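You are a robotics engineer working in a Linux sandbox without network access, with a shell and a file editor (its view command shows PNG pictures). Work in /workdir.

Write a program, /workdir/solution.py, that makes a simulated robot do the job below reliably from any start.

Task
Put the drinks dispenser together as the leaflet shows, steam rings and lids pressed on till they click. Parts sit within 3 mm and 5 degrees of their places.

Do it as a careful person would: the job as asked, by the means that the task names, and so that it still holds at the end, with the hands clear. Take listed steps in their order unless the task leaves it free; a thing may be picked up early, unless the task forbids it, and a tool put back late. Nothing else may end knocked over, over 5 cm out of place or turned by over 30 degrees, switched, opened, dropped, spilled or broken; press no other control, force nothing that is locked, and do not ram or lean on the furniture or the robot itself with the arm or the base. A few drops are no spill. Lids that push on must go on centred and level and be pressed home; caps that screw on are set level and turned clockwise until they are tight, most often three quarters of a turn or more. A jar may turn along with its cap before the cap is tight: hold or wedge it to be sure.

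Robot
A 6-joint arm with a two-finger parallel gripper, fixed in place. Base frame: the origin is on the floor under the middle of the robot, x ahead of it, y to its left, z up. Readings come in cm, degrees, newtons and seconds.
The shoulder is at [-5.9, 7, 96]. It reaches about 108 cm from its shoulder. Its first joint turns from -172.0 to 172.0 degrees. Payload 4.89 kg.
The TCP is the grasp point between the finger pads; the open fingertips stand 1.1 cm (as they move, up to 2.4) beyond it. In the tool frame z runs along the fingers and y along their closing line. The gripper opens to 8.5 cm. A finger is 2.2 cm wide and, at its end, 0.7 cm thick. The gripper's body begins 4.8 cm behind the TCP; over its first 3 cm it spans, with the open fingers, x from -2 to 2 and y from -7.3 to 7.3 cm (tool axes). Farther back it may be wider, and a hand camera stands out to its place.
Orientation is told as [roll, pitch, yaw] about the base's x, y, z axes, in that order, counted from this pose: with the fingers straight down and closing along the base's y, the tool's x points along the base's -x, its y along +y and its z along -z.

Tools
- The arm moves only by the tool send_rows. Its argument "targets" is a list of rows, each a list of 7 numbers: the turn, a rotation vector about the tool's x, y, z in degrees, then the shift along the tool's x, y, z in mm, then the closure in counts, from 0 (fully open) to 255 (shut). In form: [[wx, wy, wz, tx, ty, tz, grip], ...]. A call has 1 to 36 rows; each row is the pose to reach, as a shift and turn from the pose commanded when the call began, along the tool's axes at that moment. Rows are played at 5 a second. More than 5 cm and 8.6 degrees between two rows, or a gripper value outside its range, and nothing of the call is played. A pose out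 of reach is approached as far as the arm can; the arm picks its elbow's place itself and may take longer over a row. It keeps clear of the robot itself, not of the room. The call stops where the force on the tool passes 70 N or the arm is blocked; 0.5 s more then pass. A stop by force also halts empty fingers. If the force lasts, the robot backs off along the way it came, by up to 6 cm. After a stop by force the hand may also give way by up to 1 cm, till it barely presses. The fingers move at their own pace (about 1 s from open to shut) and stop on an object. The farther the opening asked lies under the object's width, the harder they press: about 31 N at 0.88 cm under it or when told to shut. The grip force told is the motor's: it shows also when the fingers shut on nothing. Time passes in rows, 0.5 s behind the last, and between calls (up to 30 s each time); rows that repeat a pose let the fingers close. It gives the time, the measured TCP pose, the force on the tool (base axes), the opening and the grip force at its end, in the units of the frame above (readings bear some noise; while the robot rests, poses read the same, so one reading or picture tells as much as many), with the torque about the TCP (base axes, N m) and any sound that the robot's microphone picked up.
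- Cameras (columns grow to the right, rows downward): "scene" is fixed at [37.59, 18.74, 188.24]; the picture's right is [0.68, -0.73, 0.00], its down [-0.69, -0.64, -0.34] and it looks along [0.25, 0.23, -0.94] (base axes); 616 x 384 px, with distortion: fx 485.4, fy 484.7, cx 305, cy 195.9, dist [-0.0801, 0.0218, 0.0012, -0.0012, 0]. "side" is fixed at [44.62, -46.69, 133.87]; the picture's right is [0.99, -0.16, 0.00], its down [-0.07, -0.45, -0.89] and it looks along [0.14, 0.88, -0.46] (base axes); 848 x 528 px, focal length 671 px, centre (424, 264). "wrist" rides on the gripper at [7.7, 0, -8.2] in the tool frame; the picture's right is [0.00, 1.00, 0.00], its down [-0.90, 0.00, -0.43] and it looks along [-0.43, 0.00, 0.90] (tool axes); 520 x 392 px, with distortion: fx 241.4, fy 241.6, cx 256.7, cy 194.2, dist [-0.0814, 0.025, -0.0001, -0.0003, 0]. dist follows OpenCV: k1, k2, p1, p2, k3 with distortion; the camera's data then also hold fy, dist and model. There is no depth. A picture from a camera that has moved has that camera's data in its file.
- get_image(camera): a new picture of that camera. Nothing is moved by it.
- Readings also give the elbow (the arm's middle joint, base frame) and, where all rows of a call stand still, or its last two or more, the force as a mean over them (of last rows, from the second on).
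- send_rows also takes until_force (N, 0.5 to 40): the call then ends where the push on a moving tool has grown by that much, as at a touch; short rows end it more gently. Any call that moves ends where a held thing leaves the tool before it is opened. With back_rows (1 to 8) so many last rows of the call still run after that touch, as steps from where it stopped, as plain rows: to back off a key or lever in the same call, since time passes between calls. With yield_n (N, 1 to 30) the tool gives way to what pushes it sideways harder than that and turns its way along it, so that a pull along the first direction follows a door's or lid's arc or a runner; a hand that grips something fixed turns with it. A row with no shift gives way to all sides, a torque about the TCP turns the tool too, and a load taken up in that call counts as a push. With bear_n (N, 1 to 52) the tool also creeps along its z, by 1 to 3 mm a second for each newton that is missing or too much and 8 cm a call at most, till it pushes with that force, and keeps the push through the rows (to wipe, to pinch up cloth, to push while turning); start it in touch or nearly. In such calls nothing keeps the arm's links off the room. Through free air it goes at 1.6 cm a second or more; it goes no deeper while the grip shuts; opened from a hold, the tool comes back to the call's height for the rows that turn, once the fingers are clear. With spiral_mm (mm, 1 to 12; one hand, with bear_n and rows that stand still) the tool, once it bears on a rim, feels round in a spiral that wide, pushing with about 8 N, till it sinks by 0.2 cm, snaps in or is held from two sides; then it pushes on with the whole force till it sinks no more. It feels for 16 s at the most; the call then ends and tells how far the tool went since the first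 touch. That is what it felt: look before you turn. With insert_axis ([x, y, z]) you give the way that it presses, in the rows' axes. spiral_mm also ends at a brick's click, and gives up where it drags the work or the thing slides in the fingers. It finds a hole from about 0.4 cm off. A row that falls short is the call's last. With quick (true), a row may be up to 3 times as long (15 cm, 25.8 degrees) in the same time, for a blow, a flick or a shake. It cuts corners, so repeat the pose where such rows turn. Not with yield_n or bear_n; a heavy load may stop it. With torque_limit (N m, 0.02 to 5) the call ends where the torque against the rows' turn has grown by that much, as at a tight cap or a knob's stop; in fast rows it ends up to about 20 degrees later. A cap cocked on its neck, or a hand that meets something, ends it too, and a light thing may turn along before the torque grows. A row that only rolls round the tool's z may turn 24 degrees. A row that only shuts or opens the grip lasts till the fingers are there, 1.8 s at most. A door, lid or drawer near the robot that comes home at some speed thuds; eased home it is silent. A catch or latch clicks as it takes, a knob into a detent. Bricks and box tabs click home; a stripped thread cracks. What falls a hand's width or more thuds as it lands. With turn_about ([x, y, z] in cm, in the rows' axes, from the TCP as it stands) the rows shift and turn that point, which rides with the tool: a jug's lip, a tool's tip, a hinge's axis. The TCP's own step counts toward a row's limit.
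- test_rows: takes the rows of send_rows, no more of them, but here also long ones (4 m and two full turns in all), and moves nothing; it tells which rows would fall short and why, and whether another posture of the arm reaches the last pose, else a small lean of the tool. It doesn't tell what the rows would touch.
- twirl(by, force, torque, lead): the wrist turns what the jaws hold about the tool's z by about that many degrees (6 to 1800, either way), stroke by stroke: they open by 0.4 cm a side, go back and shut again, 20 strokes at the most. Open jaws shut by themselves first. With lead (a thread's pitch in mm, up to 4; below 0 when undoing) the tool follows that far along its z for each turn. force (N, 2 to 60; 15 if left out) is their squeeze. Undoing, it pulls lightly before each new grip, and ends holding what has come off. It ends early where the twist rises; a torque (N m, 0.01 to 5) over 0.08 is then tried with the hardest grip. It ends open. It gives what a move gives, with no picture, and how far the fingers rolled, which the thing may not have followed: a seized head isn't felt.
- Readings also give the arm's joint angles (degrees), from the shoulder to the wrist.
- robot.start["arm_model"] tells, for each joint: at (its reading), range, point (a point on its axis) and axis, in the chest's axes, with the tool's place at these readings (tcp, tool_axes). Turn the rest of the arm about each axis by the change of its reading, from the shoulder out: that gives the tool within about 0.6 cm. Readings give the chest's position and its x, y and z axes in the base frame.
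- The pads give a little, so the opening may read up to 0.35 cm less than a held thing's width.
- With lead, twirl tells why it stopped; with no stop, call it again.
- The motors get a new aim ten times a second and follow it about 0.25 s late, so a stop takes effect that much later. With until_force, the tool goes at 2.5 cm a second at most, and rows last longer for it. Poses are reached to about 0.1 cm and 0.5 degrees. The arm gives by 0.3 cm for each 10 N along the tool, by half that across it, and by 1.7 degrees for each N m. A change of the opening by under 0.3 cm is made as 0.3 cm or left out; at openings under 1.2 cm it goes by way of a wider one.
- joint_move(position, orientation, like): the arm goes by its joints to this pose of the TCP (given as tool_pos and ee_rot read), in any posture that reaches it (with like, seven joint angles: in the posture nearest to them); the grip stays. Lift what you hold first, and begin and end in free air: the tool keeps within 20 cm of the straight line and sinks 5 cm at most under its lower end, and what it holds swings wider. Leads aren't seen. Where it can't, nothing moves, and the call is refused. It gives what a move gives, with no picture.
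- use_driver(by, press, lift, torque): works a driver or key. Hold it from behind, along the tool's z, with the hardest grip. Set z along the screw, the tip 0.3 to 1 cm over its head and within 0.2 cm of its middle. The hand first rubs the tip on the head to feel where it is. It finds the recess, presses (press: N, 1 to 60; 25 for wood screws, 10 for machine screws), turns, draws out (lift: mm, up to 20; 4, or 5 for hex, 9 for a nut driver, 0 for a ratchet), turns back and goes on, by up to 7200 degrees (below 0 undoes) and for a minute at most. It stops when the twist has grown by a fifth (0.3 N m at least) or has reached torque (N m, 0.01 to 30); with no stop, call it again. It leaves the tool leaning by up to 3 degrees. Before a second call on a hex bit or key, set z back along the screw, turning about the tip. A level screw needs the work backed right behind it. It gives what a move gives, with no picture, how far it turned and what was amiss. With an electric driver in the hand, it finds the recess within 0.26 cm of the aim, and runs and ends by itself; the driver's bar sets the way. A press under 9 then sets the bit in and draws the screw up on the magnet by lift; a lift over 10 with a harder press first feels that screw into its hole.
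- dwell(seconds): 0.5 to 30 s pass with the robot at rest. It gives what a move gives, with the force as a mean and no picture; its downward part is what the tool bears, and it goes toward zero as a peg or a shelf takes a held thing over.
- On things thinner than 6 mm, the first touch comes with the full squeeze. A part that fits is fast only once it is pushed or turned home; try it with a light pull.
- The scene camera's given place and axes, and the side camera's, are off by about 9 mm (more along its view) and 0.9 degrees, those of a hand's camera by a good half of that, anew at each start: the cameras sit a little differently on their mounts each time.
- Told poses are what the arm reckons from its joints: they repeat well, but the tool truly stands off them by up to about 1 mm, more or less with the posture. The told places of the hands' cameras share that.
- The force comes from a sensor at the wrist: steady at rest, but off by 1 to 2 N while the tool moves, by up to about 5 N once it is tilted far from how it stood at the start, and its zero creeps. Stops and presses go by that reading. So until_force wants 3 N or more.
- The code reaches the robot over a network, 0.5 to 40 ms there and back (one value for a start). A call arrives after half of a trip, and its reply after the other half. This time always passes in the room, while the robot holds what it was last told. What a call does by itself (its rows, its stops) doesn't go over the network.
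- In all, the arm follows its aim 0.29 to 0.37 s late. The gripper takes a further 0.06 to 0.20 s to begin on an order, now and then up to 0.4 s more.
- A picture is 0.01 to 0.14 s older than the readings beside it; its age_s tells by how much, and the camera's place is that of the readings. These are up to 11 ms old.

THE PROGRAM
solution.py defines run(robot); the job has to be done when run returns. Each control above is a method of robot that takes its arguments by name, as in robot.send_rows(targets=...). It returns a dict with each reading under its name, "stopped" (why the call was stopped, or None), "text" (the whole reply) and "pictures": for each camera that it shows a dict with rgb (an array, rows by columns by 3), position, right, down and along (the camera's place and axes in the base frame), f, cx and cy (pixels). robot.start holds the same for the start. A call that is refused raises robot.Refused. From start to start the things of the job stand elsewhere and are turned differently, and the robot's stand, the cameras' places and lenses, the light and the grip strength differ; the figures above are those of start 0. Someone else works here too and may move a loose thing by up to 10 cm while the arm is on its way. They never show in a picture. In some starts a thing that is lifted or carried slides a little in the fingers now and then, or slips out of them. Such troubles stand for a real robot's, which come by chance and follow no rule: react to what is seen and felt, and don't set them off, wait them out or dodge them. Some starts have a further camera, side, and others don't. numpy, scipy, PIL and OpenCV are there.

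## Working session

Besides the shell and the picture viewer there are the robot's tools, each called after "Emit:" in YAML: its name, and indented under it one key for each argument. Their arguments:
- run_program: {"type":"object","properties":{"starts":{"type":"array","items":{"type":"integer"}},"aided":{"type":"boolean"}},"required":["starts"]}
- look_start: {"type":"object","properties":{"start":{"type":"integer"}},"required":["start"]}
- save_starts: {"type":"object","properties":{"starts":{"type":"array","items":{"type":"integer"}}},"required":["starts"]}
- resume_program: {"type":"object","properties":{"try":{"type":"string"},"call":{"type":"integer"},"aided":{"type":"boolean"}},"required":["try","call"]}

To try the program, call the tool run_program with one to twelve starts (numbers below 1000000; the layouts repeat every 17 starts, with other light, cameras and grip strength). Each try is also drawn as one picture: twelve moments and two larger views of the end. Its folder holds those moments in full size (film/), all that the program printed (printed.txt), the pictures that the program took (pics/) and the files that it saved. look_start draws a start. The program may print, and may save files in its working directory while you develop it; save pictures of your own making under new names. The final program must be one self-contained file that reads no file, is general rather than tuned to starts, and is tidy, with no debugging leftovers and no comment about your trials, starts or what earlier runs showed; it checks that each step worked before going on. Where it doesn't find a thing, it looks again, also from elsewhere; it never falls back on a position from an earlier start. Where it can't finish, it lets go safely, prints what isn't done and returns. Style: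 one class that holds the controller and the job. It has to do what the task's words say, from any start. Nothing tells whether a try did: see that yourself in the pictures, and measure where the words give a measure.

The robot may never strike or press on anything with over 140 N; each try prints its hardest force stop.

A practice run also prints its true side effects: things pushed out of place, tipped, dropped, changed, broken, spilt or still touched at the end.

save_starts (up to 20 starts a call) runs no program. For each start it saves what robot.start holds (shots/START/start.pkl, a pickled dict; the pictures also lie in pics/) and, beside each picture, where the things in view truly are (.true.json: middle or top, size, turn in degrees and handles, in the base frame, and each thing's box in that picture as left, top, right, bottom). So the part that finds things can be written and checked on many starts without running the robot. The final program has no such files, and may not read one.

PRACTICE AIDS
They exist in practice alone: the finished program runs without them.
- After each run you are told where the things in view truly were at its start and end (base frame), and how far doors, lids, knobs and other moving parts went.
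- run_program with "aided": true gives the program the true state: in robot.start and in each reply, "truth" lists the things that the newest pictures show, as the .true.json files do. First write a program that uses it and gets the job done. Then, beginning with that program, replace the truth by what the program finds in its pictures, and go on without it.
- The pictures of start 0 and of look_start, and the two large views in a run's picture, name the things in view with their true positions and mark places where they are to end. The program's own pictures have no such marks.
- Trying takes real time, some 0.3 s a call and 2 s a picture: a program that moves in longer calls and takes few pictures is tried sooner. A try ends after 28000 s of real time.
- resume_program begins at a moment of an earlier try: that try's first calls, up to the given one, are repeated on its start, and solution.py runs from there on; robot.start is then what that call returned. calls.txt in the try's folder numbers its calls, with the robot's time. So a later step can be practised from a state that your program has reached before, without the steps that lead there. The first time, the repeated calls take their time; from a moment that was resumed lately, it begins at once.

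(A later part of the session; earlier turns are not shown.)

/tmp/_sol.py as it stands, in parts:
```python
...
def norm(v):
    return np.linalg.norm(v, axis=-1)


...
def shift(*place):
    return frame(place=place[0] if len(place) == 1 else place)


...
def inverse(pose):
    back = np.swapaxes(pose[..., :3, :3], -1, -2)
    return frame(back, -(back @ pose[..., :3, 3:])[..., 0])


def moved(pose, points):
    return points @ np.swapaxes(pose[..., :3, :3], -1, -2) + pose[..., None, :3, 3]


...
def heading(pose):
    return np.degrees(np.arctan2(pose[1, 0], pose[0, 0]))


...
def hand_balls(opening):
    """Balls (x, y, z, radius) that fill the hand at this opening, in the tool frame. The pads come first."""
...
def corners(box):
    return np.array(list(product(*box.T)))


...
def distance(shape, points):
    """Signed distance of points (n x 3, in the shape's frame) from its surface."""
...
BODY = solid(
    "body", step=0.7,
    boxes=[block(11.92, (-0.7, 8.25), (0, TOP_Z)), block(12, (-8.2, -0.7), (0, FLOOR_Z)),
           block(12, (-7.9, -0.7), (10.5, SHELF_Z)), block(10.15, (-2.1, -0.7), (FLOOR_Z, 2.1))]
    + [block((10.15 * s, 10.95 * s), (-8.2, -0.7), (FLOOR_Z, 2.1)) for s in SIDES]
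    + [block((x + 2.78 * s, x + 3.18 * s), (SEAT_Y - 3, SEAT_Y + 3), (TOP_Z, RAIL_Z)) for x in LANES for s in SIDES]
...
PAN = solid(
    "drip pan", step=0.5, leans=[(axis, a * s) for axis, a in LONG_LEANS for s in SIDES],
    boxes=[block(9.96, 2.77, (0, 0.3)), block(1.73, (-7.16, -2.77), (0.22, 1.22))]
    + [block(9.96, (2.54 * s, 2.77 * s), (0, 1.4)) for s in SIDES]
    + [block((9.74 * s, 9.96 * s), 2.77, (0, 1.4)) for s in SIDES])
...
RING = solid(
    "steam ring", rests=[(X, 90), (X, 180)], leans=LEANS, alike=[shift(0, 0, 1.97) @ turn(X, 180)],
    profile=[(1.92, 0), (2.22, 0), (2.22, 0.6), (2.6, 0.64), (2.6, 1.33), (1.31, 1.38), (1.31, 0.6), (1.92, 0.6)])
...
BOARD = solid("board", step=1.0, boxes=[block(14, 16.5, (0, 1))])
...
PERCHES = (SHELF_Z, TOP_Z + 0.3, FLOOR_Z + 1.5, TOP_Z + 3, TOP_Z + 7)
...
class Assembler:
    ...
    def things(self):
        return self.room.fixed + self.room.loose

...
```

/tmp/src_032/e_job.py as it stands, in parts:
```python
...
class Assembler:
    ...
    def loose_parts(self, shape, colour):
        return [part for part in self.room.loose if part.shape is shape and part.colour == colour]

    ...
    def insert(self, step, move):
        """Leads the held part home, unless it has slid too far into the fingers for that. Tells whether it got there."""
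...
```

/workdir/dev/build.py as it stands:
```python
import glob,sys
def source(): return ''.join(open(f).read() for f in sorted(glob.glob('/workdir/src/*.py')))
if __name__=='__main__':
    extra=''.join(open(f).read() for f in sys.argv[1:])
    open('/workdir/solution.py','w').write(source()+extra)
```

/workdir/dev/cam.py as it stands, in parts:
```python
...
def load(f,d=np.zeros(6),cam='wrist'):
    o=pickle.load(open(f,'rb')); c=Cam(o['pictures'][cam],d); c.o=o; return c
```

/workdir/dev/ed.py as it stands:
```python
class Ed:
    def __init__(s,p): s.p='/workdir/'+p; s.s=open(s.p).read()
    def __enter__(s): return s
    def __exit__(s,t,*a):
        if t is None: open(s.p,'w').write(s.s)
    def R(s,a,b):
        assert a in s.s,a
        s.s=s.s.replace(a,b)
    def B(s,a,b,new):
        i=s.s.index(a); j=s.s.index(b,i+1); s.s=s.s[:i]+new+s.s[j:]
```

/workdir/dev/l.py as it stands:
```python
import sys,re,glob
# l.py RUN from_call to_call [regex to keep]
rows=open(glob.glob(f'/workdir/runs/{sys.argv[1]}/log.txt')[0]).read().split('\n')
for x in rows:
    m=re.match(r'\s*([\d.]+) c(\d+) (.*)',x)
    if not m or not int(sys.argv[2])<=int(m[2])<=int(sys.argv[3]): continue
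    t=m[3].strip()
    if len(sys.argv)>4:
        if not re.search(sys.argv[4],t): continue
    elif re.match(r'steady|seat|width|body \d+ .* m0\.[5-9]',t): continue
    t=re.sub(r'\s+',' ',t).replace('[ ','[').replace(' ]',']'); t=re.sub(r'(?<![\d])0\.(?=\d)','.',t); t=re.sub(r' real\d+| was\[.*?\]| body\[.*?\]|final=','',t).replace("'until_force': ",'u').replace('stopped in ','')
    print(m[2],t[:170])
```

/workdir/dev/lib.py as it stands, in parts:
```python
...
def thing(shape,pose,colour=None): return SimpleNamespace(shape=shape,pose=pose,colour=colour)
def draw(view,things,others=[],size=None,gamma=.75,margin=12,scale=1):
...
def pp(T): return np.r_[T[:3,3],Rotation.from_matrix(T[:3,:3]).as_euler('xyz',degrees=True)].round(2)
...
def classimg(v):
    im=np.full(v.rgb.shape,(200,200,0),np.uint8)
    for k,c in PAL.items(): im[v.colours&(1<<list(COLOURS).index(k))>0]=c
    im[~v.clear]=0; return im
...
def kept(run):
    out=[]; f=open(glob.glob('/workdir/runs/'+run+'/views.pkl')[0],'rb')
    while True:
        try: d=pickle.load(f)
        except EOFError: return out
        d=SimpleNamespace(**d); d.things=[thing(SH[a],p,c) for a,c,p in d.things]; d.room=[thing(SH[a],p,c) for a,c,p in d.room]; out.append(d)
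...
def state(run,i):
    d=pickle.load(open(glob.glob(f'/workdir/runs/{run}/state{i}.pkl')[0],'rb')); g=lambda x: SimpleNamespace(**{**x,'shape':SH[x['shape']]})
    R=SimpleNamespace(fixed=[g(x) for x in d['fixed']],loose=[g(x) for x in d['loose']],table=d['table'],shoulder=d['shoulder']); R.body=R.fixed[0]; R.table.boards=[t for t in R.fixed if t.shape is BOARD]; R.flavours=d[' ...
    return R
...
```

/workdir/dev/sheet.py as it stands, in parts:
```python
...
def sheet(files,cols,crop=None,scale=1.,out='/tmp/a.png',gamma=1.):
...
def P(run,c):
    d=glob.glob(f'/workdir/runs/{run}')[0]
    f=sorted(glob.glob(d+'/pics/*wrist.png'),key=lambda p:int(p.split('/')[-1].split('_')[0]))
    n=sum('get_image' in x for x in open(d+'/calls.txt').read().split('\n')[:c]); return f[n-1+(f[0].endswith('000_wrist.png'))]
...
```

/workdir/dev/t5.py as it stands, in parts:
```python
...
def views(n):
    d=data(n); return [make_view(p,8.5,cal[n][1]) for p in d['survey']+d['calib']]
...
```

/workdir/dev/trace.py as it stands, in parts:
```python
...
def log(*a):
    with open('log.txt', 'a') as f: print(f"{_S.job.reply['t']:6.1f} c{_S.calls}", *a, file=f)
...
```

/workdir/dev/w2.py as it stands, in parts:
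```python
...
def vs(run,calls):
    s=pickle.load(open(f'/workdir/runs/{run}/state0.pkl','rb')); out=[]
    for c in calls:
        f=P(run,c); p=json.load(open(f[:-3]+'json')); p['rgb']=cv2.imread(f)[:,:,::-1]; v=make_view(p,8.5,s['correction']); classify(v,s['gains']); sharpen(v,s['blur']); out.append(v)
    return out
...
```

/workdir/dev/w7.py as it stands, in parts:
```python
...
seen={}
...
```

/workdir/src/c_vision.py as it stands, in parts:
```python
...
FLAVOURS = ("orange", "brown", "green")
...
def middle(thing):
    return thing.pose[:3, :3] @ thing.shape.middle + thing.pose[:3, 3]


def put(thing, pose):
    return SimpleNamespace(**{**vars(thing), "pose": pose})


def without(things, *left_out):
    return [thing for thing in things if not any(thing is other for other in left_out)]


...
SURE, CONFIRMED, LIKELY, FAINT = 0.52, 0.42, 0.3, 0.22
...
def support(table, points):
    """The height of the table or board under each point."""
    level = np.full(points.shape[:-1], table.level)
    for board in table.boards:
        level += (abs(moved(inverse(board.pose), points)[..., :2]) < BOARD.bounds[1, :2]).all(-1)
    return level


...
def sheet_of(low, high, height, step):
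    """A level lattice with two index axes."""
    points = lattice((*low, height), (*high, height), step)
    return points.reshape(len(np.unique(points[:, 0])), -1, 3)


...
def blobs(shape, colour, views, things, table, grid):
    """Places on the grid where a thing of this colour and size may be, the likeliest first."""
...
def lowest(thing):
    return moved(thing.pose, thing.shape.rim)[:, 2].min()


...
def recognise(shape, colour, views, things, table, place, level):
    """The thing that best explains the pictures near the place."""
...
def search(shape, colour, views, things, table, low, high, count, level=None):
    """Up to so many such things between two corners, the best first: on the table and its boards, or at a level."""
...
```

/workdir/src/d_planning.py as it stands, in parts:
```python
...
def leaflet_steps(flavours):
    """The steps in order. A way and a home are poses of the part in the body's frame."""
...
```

View /tmp/a.png

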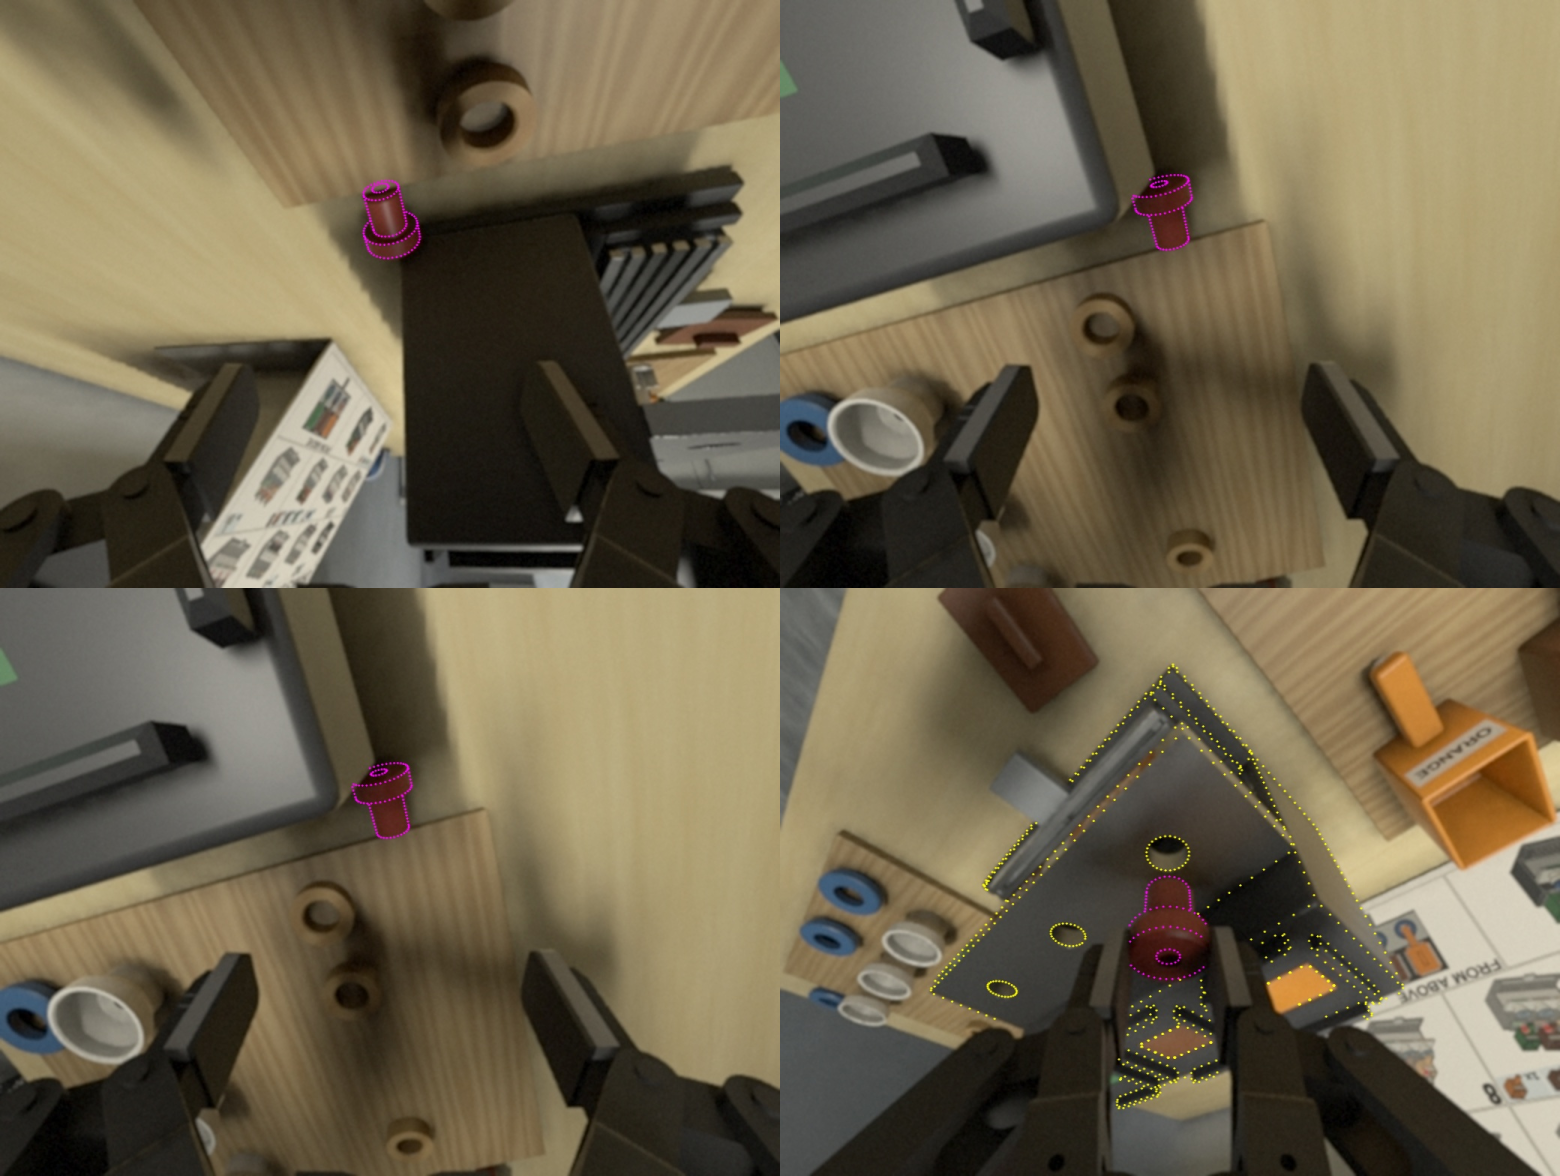

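```bash
cd /workdir/dev && cat > w13.py <<'EOF'
import glob,re,numpy as np,collections
A=collections.defaultdict(list)
for d in sorted(glob.glob('/workdir/runs/02[4-9]_start*')+glob.glob('/workdir/runs/03*_start*')):
    try: L=open(d+'/log.txt').read().split('\n')
    except: continue
    for x in L:
        m=re.search(r'refit (\w+) v(\d+) m([\d.]+) e([-\d.]+) g([\d.]+).*true\[([^\]]*)\]',x)
        if m and np.linalg.norm(np.array(m[6].split(),float))<.25 and float(m[3])>0:
            A[m[1],min(int(m[2]),3)].append((float(m[3]),float(m[5]),d[-11:],x.split()[1]))
for k,v in sorted(A.items()):
    v.sort(); print(k,len(v),'med',v[len(v)//2][0],[f'{a}/{b} {r.replace("start","")} {c}' for a,b,r,c in v[:3]])
EOF
python w13.py
```

```text
('canister', 1) 310 med 0.56 ['0.32/0.61 030_75 c476', '0.34/0.57 032_90 c431', '0.34/0.58 032_75 c402']
('canister', 2) 24 med 0.59 ['0.35/0.52 030_77 c383', '0.44/0.59 /024_6 c401', '0.44/0.63 027_43 c412']
('canister', 3) 70 med 0.64 ['0.49/0.65 032_90 c445', '0.54/0.64 030_77 c391', '0.55/0.61 028_52 c479']
('funnel', 1) 338 med 0.67 ['0.28/0.46 028_54 c539', '0.31/0.52 030_77 c296', '0.32/0.49 024_13 c200']
('funnel', 2) 35 med 0.61 ['0.38/0.51 028_59 c335', '0.44/0.54 028_54 c586', '0.44/0.55 032_88 c243']
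('funnel', 3) 133 med 0.77 ['0.51/0.56 028_59 c343', '0.67/0.67 028_59 c501', '0.7/0.7 /024_6 c274']
('grid', 1) 225 med 0.71 ['0.4/0.63 /024_6 c158', '0.43/0.43 028_65 c108', '0.44/0.44 032_90 c140']
('grid', 2) 152 med 0.72 ['0.45/0.45 028_65 c324', '0.47/0.47 028_65 c267', '0.48/0.48 028_65 c240']
('grid', 3) 247 med 0.71 ['0.26/0.39 029_73 c803', '0.34/0.34 032_90 c445', '0.38/0.47 029_73 c763']
('nozzle', 1) 369 med 0.59 ['0.22/0.31 030_77 c197', '0.23/0.42 /024_8 c114', '0.23/0.52 030_82 c149']
('nozzle', 2) 91 med 0.52 ['0.29/0.38 024_12 c154', '0.35/0.39 029_72 c61', '0.35/0.4 027_50 c164']
('nozzle', 3) 125 med 0.74 ['0.27/0.37 032_84 c336', '0.28/0.39 029_67 c262', '0.28/0.4 032_84 c175']
('pan', 1) 143 med 0.58 ['0.22/0.23 032_87 c75', '0.29/0.29 029_70 c91', '0.29/0.31 028_53 c103']
('pan', 2) 115 med 0.66 ['0.55/0.55 030_79 c94', '0.56/0.56 026_29 c42', '0.59/0.59 024_12 c42']
('pan', 3) 37 med 0.62 ['0.29/0.29 029_70 c248', '0.3/0.3 032_87 c82', '0.31/0.31 029_70 c212']
('ring', 1) 107 med 0.61 ['0.45/0.45 024_12 c235', '0.48/0.48 024_13 c217', '0.49/0.49 029_67 c420']
('ring', 2) 20 med 0.65 ['0.57/0.57 029_61 c530', '0.6/0.6 028_53 c373', '0.62/0.62 032_93 c309']
('ring', 3) 182 med 0.71 ['0.56/0.57 028_54 c1033', '0.57/0.57 028_54 c1087', '0.58/0.58 028_54 c886']
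('stirrer', 1) 318 med 0.58 ['0.19/0.44 027_49 c455', '0.2/0.5 027_38 c482', '0.28/0.52 032_88 c512']
('stirrer', 2) 31 med 0.69 ['0.41/0.41 027_38 c530', '0.5/0.65 028_62 c673', '0.58/0.58 030_72 c679']
('stirrer', 3) 80 med 0.64 ['0.39/0.5 027_49 c509', '0.4/0.58 027_38 c489', '0.42/0.49 027_39 c485']
```

```bash
cd /workdir/dev && cat > /tmp/e1.py <<'EOF'
from ed import Ed
with Ed('src/e_job.py') as e:
    e.R('self.seated, self.barred, self.clicked = [], [], False','self.seated, self.doubted, self.barred, self.clicked = [], [], [], False')
    e.R('''            room.loose = without(room.loose, part)
            raise RuntimeError("part not found")''','''            room.loose = without(room.loose, part)
            self.doubted += [seen] if seen.match > FAINT else []
            raise RuntimeError("part not found")''')
    e.R('''    def loose_parts(self, shape, colour):
        return [part for part in self.room.loose if part.shape is shape and part.colour == colour]

''','')
    e.R('count -= len(self.loose_parts(shape, colour))','count -= len(such(room.loose, shape, colour))')
    e.R('''        room, known, found = self.room, self.loose_parts(step.shape, step.colour), []
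''','''        room = self.room
        known, found = (such(parts, step.shape, step.colour) for parts in (room.loose, self.doubted))
''')
    e.R('''        part = max(found, key=lambda part: part.match)
        room.loose.append(part)
''','''        part = max(found, key=lambda part: part.match)
        room.loose, self.doubted = room.loose + [part], without(self.doubted, part)
''')
with Ed('src/c_vision.py') as e:
    e.R('''def nudged(''','''def such(things, shape, colour):
    return [thing for thing in things if thing.shape is shape and thing.colour == colour]


def nudged(''')
EOF
PYTHONPATH=. python /tmp/e1.py; python l.py 032_start87 60 100 | cut -c1-140; for r in ../runs/032_*; do echo "$(basename $r) $(awk '/== step 0/{f=1} /== step 2 /{f=0} f&&/feel short|lead_in|PROUD/{printf "%s ", ($3=="feel")?$5:$4} END{print ""}' $r/log.txt)"; done
```

```text
60 refit pan v1 m.55 e5.2 g.55 flat [.02 .01 -0.] true[.12 -.07 .04] #3
67 body 1 [-0. -0. -0. 0.] m.00 e-1.3
67 hold pan m.64 w3.59 [-.14 .02 .06] [-.14 .23 -.26] true[.15 -.02 .05] #4
71 > {u5} row 18: touch [1.3 -.8 -1.6]
71 feel short .72 [-.57 .44 -.01]
72 lead_in True tool-way [-.02 .11 -.02]
75 body 1 [-0. .06 .01 .04] m.33 e1.2
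75 refit pan v1 m.22 e-.5 g.23 tilt1 [-.08 0. -.01] true[.15 .04 .05] #5
82 refit pan v4 m.30 e1.6 g.30 tilt0 [-.08 .04 -.02] true[.16 -0. .06] #7
86 refit pan v2 m.42 e4.2 g.42 tilt1 [-.06 -.13 .21] true[.14 .17 -.17] #9
86 located pan m.42 [73.16 51.62 76.08] tilt1 true[.14 .18 -.18]
86 home? True [-.15 -.03 .19 .61 -.11 -.43]
86 == step 1 drip grid
90 refit grid v2 m.79 e19.9 g.79 flat [-.01 .02 -0.] true[.12 -.05 0.]
90 located grid m.78 [80.68 30.55 75.5] tilt0 true[.12 -.05 0.]
90 grasp grid grey False cost16.7 w5.6 lean0 phi0 st71
94 refit grid v1 m.71 e12.9 g.71 flat [-.04 .04 -0.] true[.16 -.09 0.] #10
100 hold grid m.53 w5.59 [.04 .02 -.01] [.02 -.21 .16] true[.06 -.03 .05] #11
032_start75 0.81 True 0.23 True 0.05 0.45 
032_start83 0.65 True True 0.01 0.42 
032_start84 0.79 True True 0.03 0.42 
032_start85 0.65 True 0.16 True -0.01 0.42 
032_start86 0.59 True 0.22 True -0.01 0.39 
032_start87 0.19 0.72 True True -0.01 0.39 
032_start88 0.17 0.78 True 0.16 True 0.04 0.46 
032_start89 0.68 True 0.16 True -0.01 0.40 
032_start90 0.70 0.69 0.61 0.69 0.72 False 0.74 True 0.18 True 0.09 0.47 
032_start91 0.20 0.81 True 0.16 True 0.0 0.44 
032_start93 0.66 True 0.24 True 0.03 0.44 
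```

```bash
cd /workdir/dev && cat > w14.py <<'EOF'
from lib import *
import os,re
for d in sorted(glob.glob('/workdir/runs/027_start*')+glob.glob('/workdir/runs/03[02]_start*')):
    run=d.split('/')[-1]
    if not os.path.exists(d+'/views.pkl'): continue
    L=open(d+'/log.txt').read().split('\n'); res={}
    for i,x in enumerate(L):
        if ' hold pan' in x:
            rest=[]
            for y in L[i+1:]:
                if 'feel short' in y: rest.append(y.split()[4])
                if 'lead_in' in y: res[int(x.split('#')[1])]=(rest,y.split()[3]); break
                if '== step' in y or ' hold ' in y: break
    f=open(d+'/views.pkl','rb')
    while True:
        try: k=pickle.load(f)
        except EOFError: break
        if k['n']>max(res,default=0): break
        if k['tag']=='hold' and k['n'] in res:
            pan,body=k['things'][0][2],k['things'][1][2]; ih=inverse(k['tool'])@pan; way=body@leaflet_steps(FLAVOURS)[0].way@inverse(ih)
            B=hand_balls(3.6); g=[(distance(BODY,moved(inverse(body)@w,B[:,:3]))-B[:,3]) for w in way[1:]]
            T={t['name']:t for t in k['truth']}; tp=next((t for n,t in T.items() if 'pan' in n),None); tb=next((t for n,t in T.items() if 'body' in n),None)
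            e=(np.array(tp['centre'])-middle(thing(PAN,pan))-(np.array(tb['centre'])-middle(thing(BODY,body))))@body[:3,:3] if tp and tb else None
            ky=[x for x in tp if 'turn' in x or 'yaw' in x][0]
            print(run[:3],run[9:],res[k['n']][1][0],len(res[k['n']][0]),'gap',np.array([x.min() for x in g]),pp(inverse(ih))[[1,3,4]],'cam','in' if (inverse(body)@way[-1])[1,0]>0 else 'out','err',e,'yaw',round((tp[ky]-heading(pan)-tb[ky]+heading(body)+180)%360-180,1) if tb else None)
EOF
python w14.py
```

```text
027 34 T 1 gap [2.63 1.43 1.03] [  -6.15 -180.      9.9 ] cam out err [-0.05 -0.09  0.05] yaw 0.0
027 35 T 1 gap [2.63 1.37 1.1 ] [  -6.12 -179.88    8.1 ] cam out err [ 0.04 -0.14  0.01] yaw 0.2
027 37 T 1 gap [2.66 1.45 1.07] [  -6.1 -180.    10. ] cam out err [ 0.04 -0.01 -0.01] yaw 0.2
027 38 F 5 gap [2.66 1.45 1.06] [  -6.11 -179.99   10.09] cam out err [ 0.12 -0.03 -0.01] yaw -0.7
027 38 T 1 gap [2.66 1.46 1.06] [  -6.13 -179.95   10.05] cam out err [ 0.11 -0.08 -0.05] yaw -0.5
027 39 T 1 gap [3.2  2.   1.61] [  -6.27 -179.86  -14.89] cam in err [ 0.02 -0.01 -0.05] yaw -1.0
027 40 T 1 gap [2.66 1.45 1.06] [  -6.14 -179.98    9.99] cam out err [ 0.02 -0.04 -0.03] yaw 0.0
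027 41 T 1 gap [2.63 1.39 1.08] [ -6.1  179.98   8.96] cam out err [0.1  0.01 0.03] yaw 0.1
027 43 T 1 gap [2.37 1.1  0.85] [ -5.2  179.89  10.05] cam out err [0.07 0.04 0.04] yaw 0.1
027 46 T 1 gap [2.64 1.43 1.05] [  -6.1  -179.96   10.  ] cam out err [ 0.08 -0.12  0.05] yaw 0.1
027 49 F 1 gap [3.86 2.91 2.19] [  -6.9  -179.96  -45.07] cam in err [-0.05  0.69 -0.72] yaw 1.4
027 49 F 1 gap [3.86 2.91 2.19] [  -6.9  -179.95  -45.09] cam in err [-0.16  0.62 -0.61] yaw 0.4
027 49 F 6 gap [3.86 2.92 2.19] [ -6.91 179.95 -45.08] cam in err [-0.1   0.63 -0.63] yaw -0.1
027 49 T 1 gap [3.86 2.9  2.19] [  -6.83 -179.75  -45.19] cam in err [-0.02  0.14  0.02] yaw -0.0
027 50 T 1 gap [2.64 1.43 1.05] [  -6.09 -179.97   10.01] cam out err [-0.04 -0.03  0.04] yaw 0.0
030 66 F 5 gap [2.88 1.53 1.53] [  -6.13 -179.84   -9.99] cam in err [-0.08  0.06 -0.02] yaw -0.0
030 66 T 1 gap [2.68 1.33 1.33] [ -6.1  179.87  -8.45] cam in err [-0.09  0.11  0.05] yaw -0.2
030 72 T 1 gap [2.65 1.44 1.06] [  -6.11 -180.     10.01] cam out err [-0.06 -0.05 -0.07] yaw -0.8
030 74 F 5 gap [2.65 1.46 1.05] [  -6.19 -179.9    10.05] cam out err [-0.21 -0.17 -0.05] yaw 1.3
030 74 T 0 gap [2.66 1.48 1.05] [  -6.22 -179.85   10.07] cam out err [-0.19 -2.02 -0.08] yaw 0.9
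030 74 T 2 gap [3.01 1.66 1.59] [  -6.14 -179.82  -10.95] cam in err [-0.15  0.01  0.05] yaw 0.4
030 75 T 0 gap [2.65 1.44 1.06] [  -6.12 -179.91    9.95] cam out err [-0.06 -2.05  0.03] yaw -0.8
030 75 T 0 gap [2.64 1.44 1.04] [  -6.17 -179.99    9.98] cam out err [-0.12 -2.12  0.02] yaw -0.3
030 76 T 0 gap [2.66 1.45 1.06] [  -6.12 -179.94   10.05] cam out err [-0.02 -1.59  0.  ] yaw -0.9
030 76 T 1 gap [2.64 1.44 1.05] [  -6.13 -179.9     9.99] cam out err [ 0.02 -0.06  0.08] yaw 0.1
030 77 T 1 gap [2.65 1.44 1.05] [  -6.13 -179.92   10.04] cam out err [ 0.05  0.01 -0.05] yaw -0.7
030 78 T 1 gap [2.68 1.44 1.13] [  -6.17 -179.99    8.63] cam out err [ 0.03 -0.07  0.07] yaw -0.5
030 79 T 5 gap [2.59 1.34 1.04] [ -6.14 179.96   8.45] cam out err [-0.04 -1.91  0.04] yaw -0.0
030 79 F 5 gap [2.76 1.57 1.15] [  -6.22 -179.94   10.15] cam out err [ 0.09 -0.18  0.04] yaw -0.9
030 79 T 1 gap [2.29 1.02 0.8 ] [  -6.02 -180.      7.56] cam out err [-0.04 -0.06 -0.04] yaw -0.8
030 80 F 5 gap [2.64 1.43 1.06] [ -6.08 180.    10.02] cam out err [-0.39 -2.16 -0.02] yaw -0.1
030 80 F 5 gap [2.42 1.13 0.93] [  -6.04 -179.69    7.21] cam out err [-0.44 -2.22  0.03] yaw 0.3
030 80 T 0 gap [2.42 1.13 0.93] [  -6.04 -179.69    7.21] cam out err [-1.26 -4.49  0.17] yaw -0.7
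030 80 T 1 gap [2.73 1.72 1.06] [ -5.43 179.87  20.01] cam out err [ 0.09 -0.1  -0.02] yaw -0.8
030 81 T 1 gap [2.78 1.54 1.22] [ -6.3  180.     8.26] cam out err [-0.08 -0.33  0.13] yaw 0.8
030 82 T 1 gap [2.71 1.48 1.13] [ -6.2  179.99   9.14] cam out err [-0.02 -0.05 -0.03] yaw 0.3
032 75 T 1 gap [2.65 1.44 1.06] [  -6.09 -179.98   10.04] cam out err [-0.06  0.1  -0.1 ] yaw -0.2
032 83 T 1 gap [3.26 2.17 1.59] [  -6.35 -179.92   13.74] cam out err [ 0.04 -0.08 -0.02] yaw 0.2
032 84 T 1 gap [2.65 1.44 1.06] [  -6.1  -179.96   10.05] cam out err [ 0.07  0.01 -0.07] yaw -0.8
032 85 T 1 gap [3.01 1.85 1.37] [  -6.24 -179.88   11.62] cam out err [ 0.02 -0.04  0.04] yaw -0.1
032 86 T 1 gap [2.59 1.34 1.06] [  -6.08 -179.99    8.45] cam out err [-0.01 -0.25  0.01] yaw -0.4
032 87 T 1 gap [2.46 1.16 0.93] [  -5.34 -179.9    10.23] cam out err [ 0.04 -0.07 -0.02] yaw -0.3
032 88 T 1 gap [2.64 1.43 1.05] [  -6.12 -179.99    9.92] cam out err [ 0.    0.04 -0.08] yaw 0.1
032 89 T 1 gap [2.74 1.56 1.12] [ -6.23 179.85  10.47] cam out err [ 0.03 -0.13 -0.06] yaw 0.1
032 90 F 5 gap [2.88 1.53 1.53] [  -6.12 -179.86  -10.04] cam in err [-0.12 -0.03  0.07] yaw 0.9
032 90 T 1 gap [2.75 1.4  1.4 ] [ -6.13 179.87 -10.23] cam in err [-0.03 -0.07 -0.11] yaw 0.0
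032 91 T 1 gap [2.65 1.43 1.06] [ -6.09 179.93   9.99] cam out err [-0.03  0.05 -0.16] yaw -0.2
032 93 T 1 gap [2.66 1.43 1.1 ] [  -6.14 -179.77    8.95] cam out err [-0.01 -0.09 -0.04] yaw 0.4
```

```bash
cd /workdir/dev && cat > /tmp/e1.py <<'EOF'
from ed import Ed
with Ed('src/e_job.py') as e:
    e.R('for aside in (0, 0.17, -0.17, 0.34, -0.34):','for aside in (0, 0.09, -0.09, 0.18, -0.18, 0.28, -0.28):')
EOF
PYTHONPATH=. python /tmp/e1.py; cd ..; awk 'length>130{print FILENAME": "FNR": "length}' src/*.py; python -m pyflakes --version 2>/dev/null; cat dev/build.py; cat runs/032_start93/printed.txt | tail -3; python - <<'EOF'
import sys; sys.path.insert(0,'/workdir/dev')
from sheet import *
sheet([P('032_start93',c) for c in (258,265,267,269,271,273)],3,gamma=.7)
EOF
```

```text
src/d_planning.py: 86: 134
src/e_job.py: 151: 132
src/e_job.py: 235: 133
src/e_job.py: 261: 137
src/e_job.py: 304: 131
src/e_job.py: 690: 131
src/e_job.py: 692: 132
import glob,sys
def source(): return ''.join(open(f).read() for f in sorted(glob.glob('/workdir/src/*.py')))
if __name__=='__main__':
    extra=''.join(open(f).read() for f in sys.argv[1:])
    open('/workdir/solution.py','w').write(source()+extra)
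Not done: blue steam ring, blue steam ring, orange canister, brown canister, green canister, white stirrer, white stirrer, white stirrer, orange lid, brown lid, green lid
t891 real1221 cpu103 rss278 9:no grip on the part; 9:no grip on the part; 9:no grip on the part; 9:no grip on the part; 9:no grip on the part; 9:no grip on the part; 9:no grip on the part; 9:no grip on the part; 9:no grip on the part; 9:no grip on the part; 9:no grip on the part; 9:no grip on the part; 9:no grip on the part; 9:no grip on the part; 9:no grip on the part
```

View /tmp/a.png

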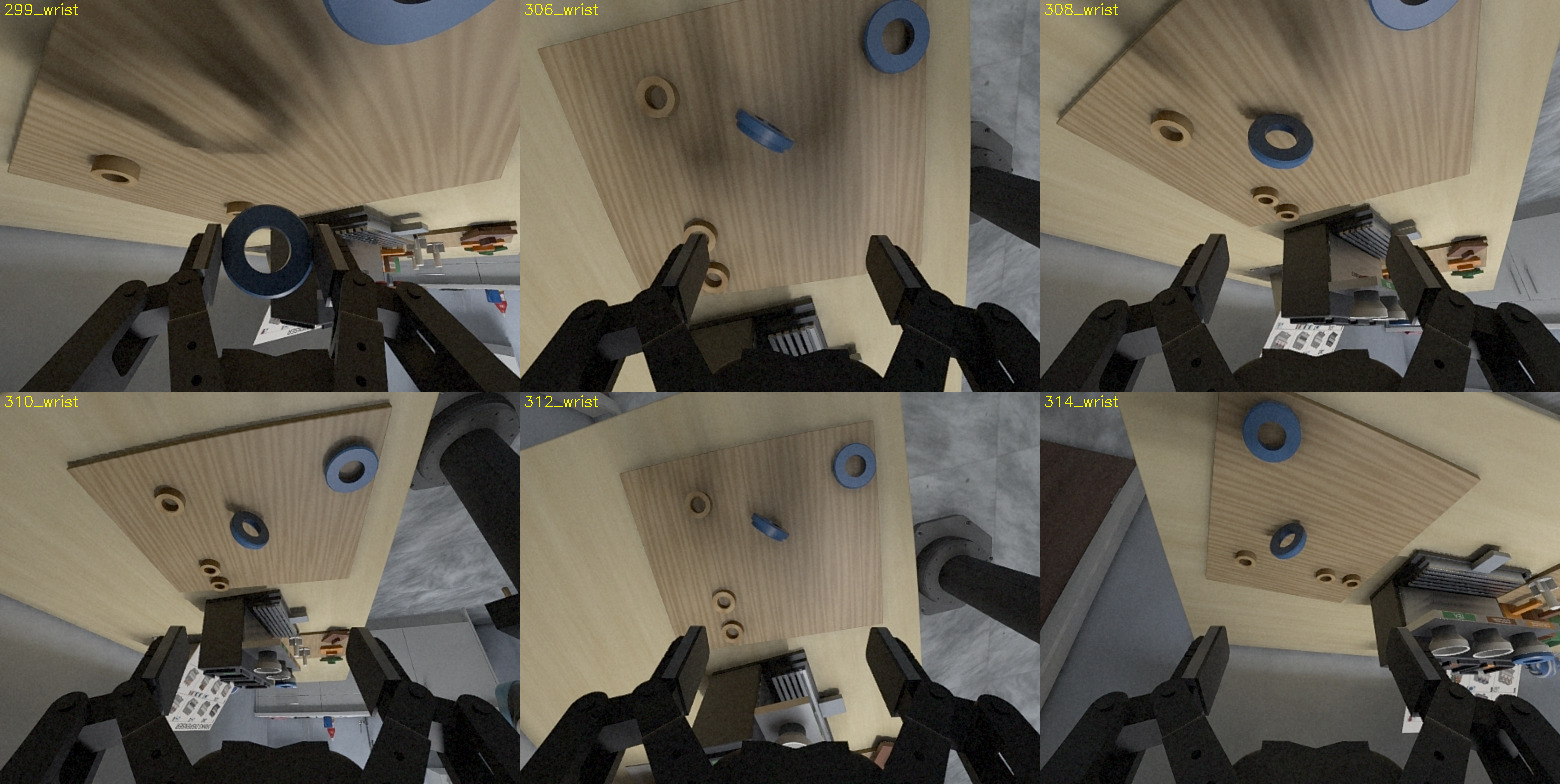

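```bash
cd /workdir/dev && cat > w15.py <<'EOF'
from lib import *
from w2 import vs
R=state('032_start93',9); V=vs('032_start93',(265,267,269,271,273,275)); O=[t for t in R.fixed if t.shape is not BOARD]
K=[k for k in kept('032_start93') if k.n==32][0]; p=middle(K.things[0])-4*Z; print(p)
I=[]
for n in (2,6):
    s=recognise(RING,'blue',V[:n],O,R.table,p,75); print(n,s.match,s.evidence,pp(s.pose),middle(s),lowest(s))
    I+=[draw(v,[s,put(s,shift(-4*Z)@K.things[0].pose)],O,size=300) for v in V[:3]]
F=search(RING,'blue',V,O,R.table,p[:2]-20,p[:2]+20,3)
for s in F: print(s.match,s.evidence,pp(s.pose),middle(s),lowest(s))
grid=sheet_of(p[:2]-20,p[:2]+20,0,1.5*RING.step); grid[...,2]=.69+support(R.table,grid); print(blobs(RING,'blue',V,O,R.table,grid))
I+=[cv2.resize(classimg(v),(400,300))[:,50:350] for v in V]
sheet(I,6)
EOF
python w15.py
```

```text
[76.27 16.94 77.44]
2 0.4965545399267815 4.45614506922575 [78.34 17.67 77.49 90.    0.07 -1.24] [78.33 16.98 77.49] 74.89012675433932
6 0.45970360523591974 6.880435686765576 [ 78.4   17.71  77.49 -90.     0.07 176.27] [78.35 17.02 77.49] 74.89022694990979
0.625956895448612 12.470156424057766 [73.    5.37 74.89 -0.   -0.    5.75] [73.    5.37 75.58] 74.88997376260045
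0.4687043913981094 7.19775889044586 [ 78.38  17.7   77.49 -90.     0.12 177.09] [78.35 17.02 77.49] 74.89033440180397
[[72.6   6.44 75.58]
 [78.9  17.47 75.58]]
```

View /tmp/a.png

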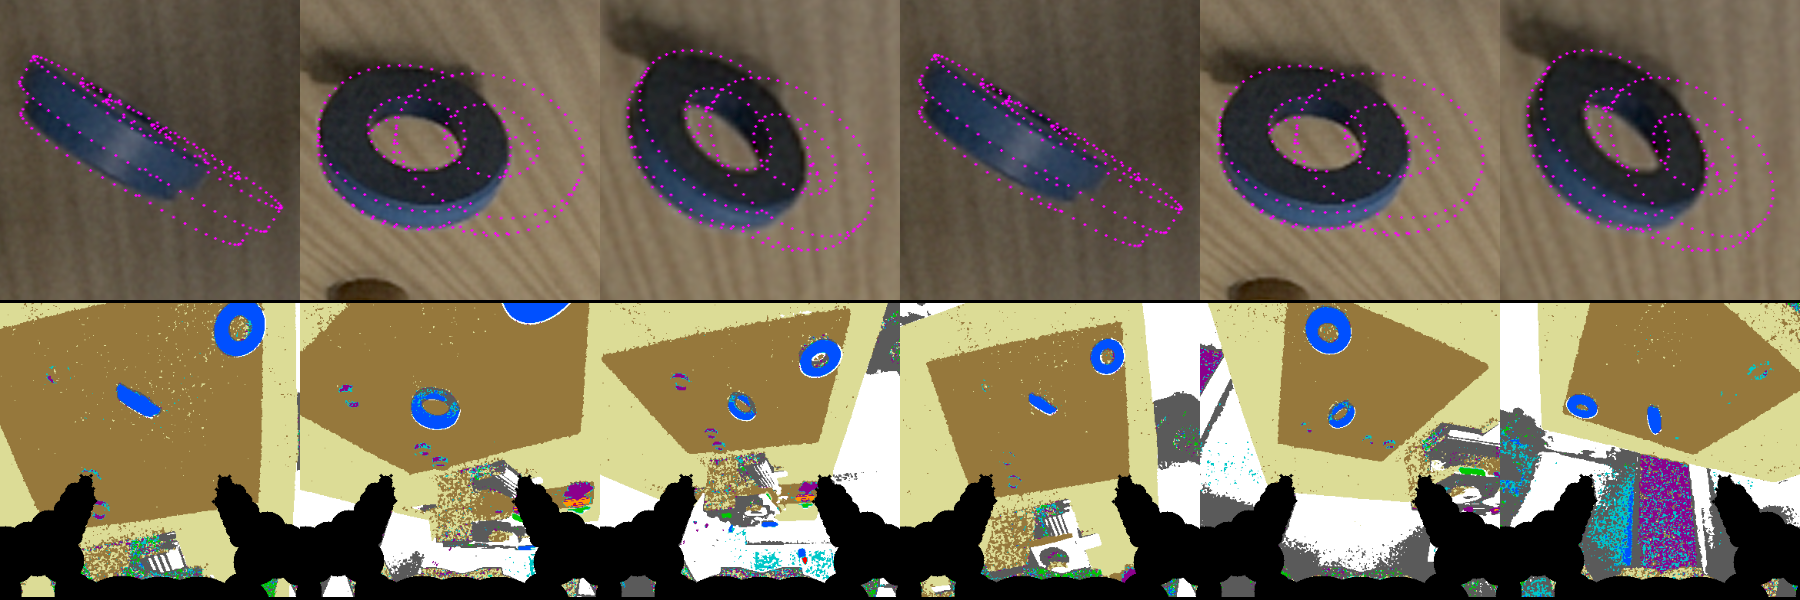

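```bash
cd /workdir/dev && cat >> w15.py <<'EOF'
around=moved(R.body.pose,corners(BODY.bounds))[:,:2]
for h in PERCHES: print(h,[(round(t.match,2),middle(t)) for t in search(RING,'blue',V,O,R.table,around.min(0),around.max(0),1,R.table.level+h)])
EOF
python w15.py | tail -5; cd ..; awk 'length>128{print FILENAME": "FNR": "$0}' src/*.py
```

```text
11.7 []
15.3 [(np.float64(0.56), array([48.67, 52.39, 88.76]))]
2.7 []
18.0 []
22.0 []
src/c_vision.py: 222:         step = solve(rows[:, :12], rows[:, 12], rows[:, 13], reach, stiffness, np.concatenate([np.zeros(6), untwist(correction)]))
src/c_vision.py: 480:     return max([0] + [margin + 1.5 * (t.shape is LEAFLET) - distance(t.shape, moved(inverse(t.pose), skin)).min() for t in others
src/d_planning.py: 25: STAGES = {PAN.name: shift(0, SEAT_Y, RAIL_Z) @ turn(Z, (0, 180)), GRID.name: frame(place=[(7.5 * s, -6, SHELF_Z) for s in SIDES])}
src/d_planning.py: 86:            (5.4, seats([90]), (0.65,), ANY_TILT, 0.6), (7.2, seats([0]), (0.65,), ANY_TILT, 0.9), upturned(5.4, 90), upturned(7.2, 0))
src/e_job.py: 151:         poses = np.array([shift(self.room.shoulder + 11 * Z) @ turn(Z, yaw) @ shift(reach * X) @ turn(Z, roll) @ frame(FINGERS_DOWN)
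src/e_job.py: 202:         patches = moved(body.pose, np.array([lattice((x - 1, SEAT_Y - 1, TOP_Z), (x + 1, SEAT_Y + 1, TOP_Z), 1) for x in LANES]))
src/e_job.py: 235:             return put(max((judge(t, views, others + without(things, t)) for t in things), key=lambda t: t.evidence), things[0].pose)
src/e_job.py: 261:                   for seen in search(CANISTER, part.colour, views, [], self.room.table, place[:2] - 30, place[:2] + 30, 1, lowest(part))]
src/e_job.py: 304:             seen = max(seen, recognise(part.shape, part.colour, views, others, room.table, place, level), key=lambda t: t.evidence)
src/e_job.py: 690:                 if here.evidence < -0.6 or there.match > max(SURE, here.match + 0.15) and norm(middle(there) - middle(here)) > 0.5:
src/e_job.py: 692:                     room.loose, room.fixed, self.seated = room.loose + [part], without(room.fixed, part), without(self.seated, part)
```

```bash
cd /workdir/dev && cat >> w15.py <<'EOF'
s=search(RING,'blue',V,O,R.table,around.min(0),around.max(0),1,R.table.level+15.3)[0]; print(s.match,s.evidence,pp(s.pose),[middle(t) for t in O if t.shape is RING])
sheet([draw(v,[s]+[t for t in O if t.shape is RING],O,size=400,margin=40) for v in V],3)
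EOF
python w15.py | tail -1
```

```text
0.5636155739816464 3.3189952641288607 [48.66 52.33 88.07 -4.58  1.91 12.4 ] [array([51.52, 47.46, 89.11])]
```

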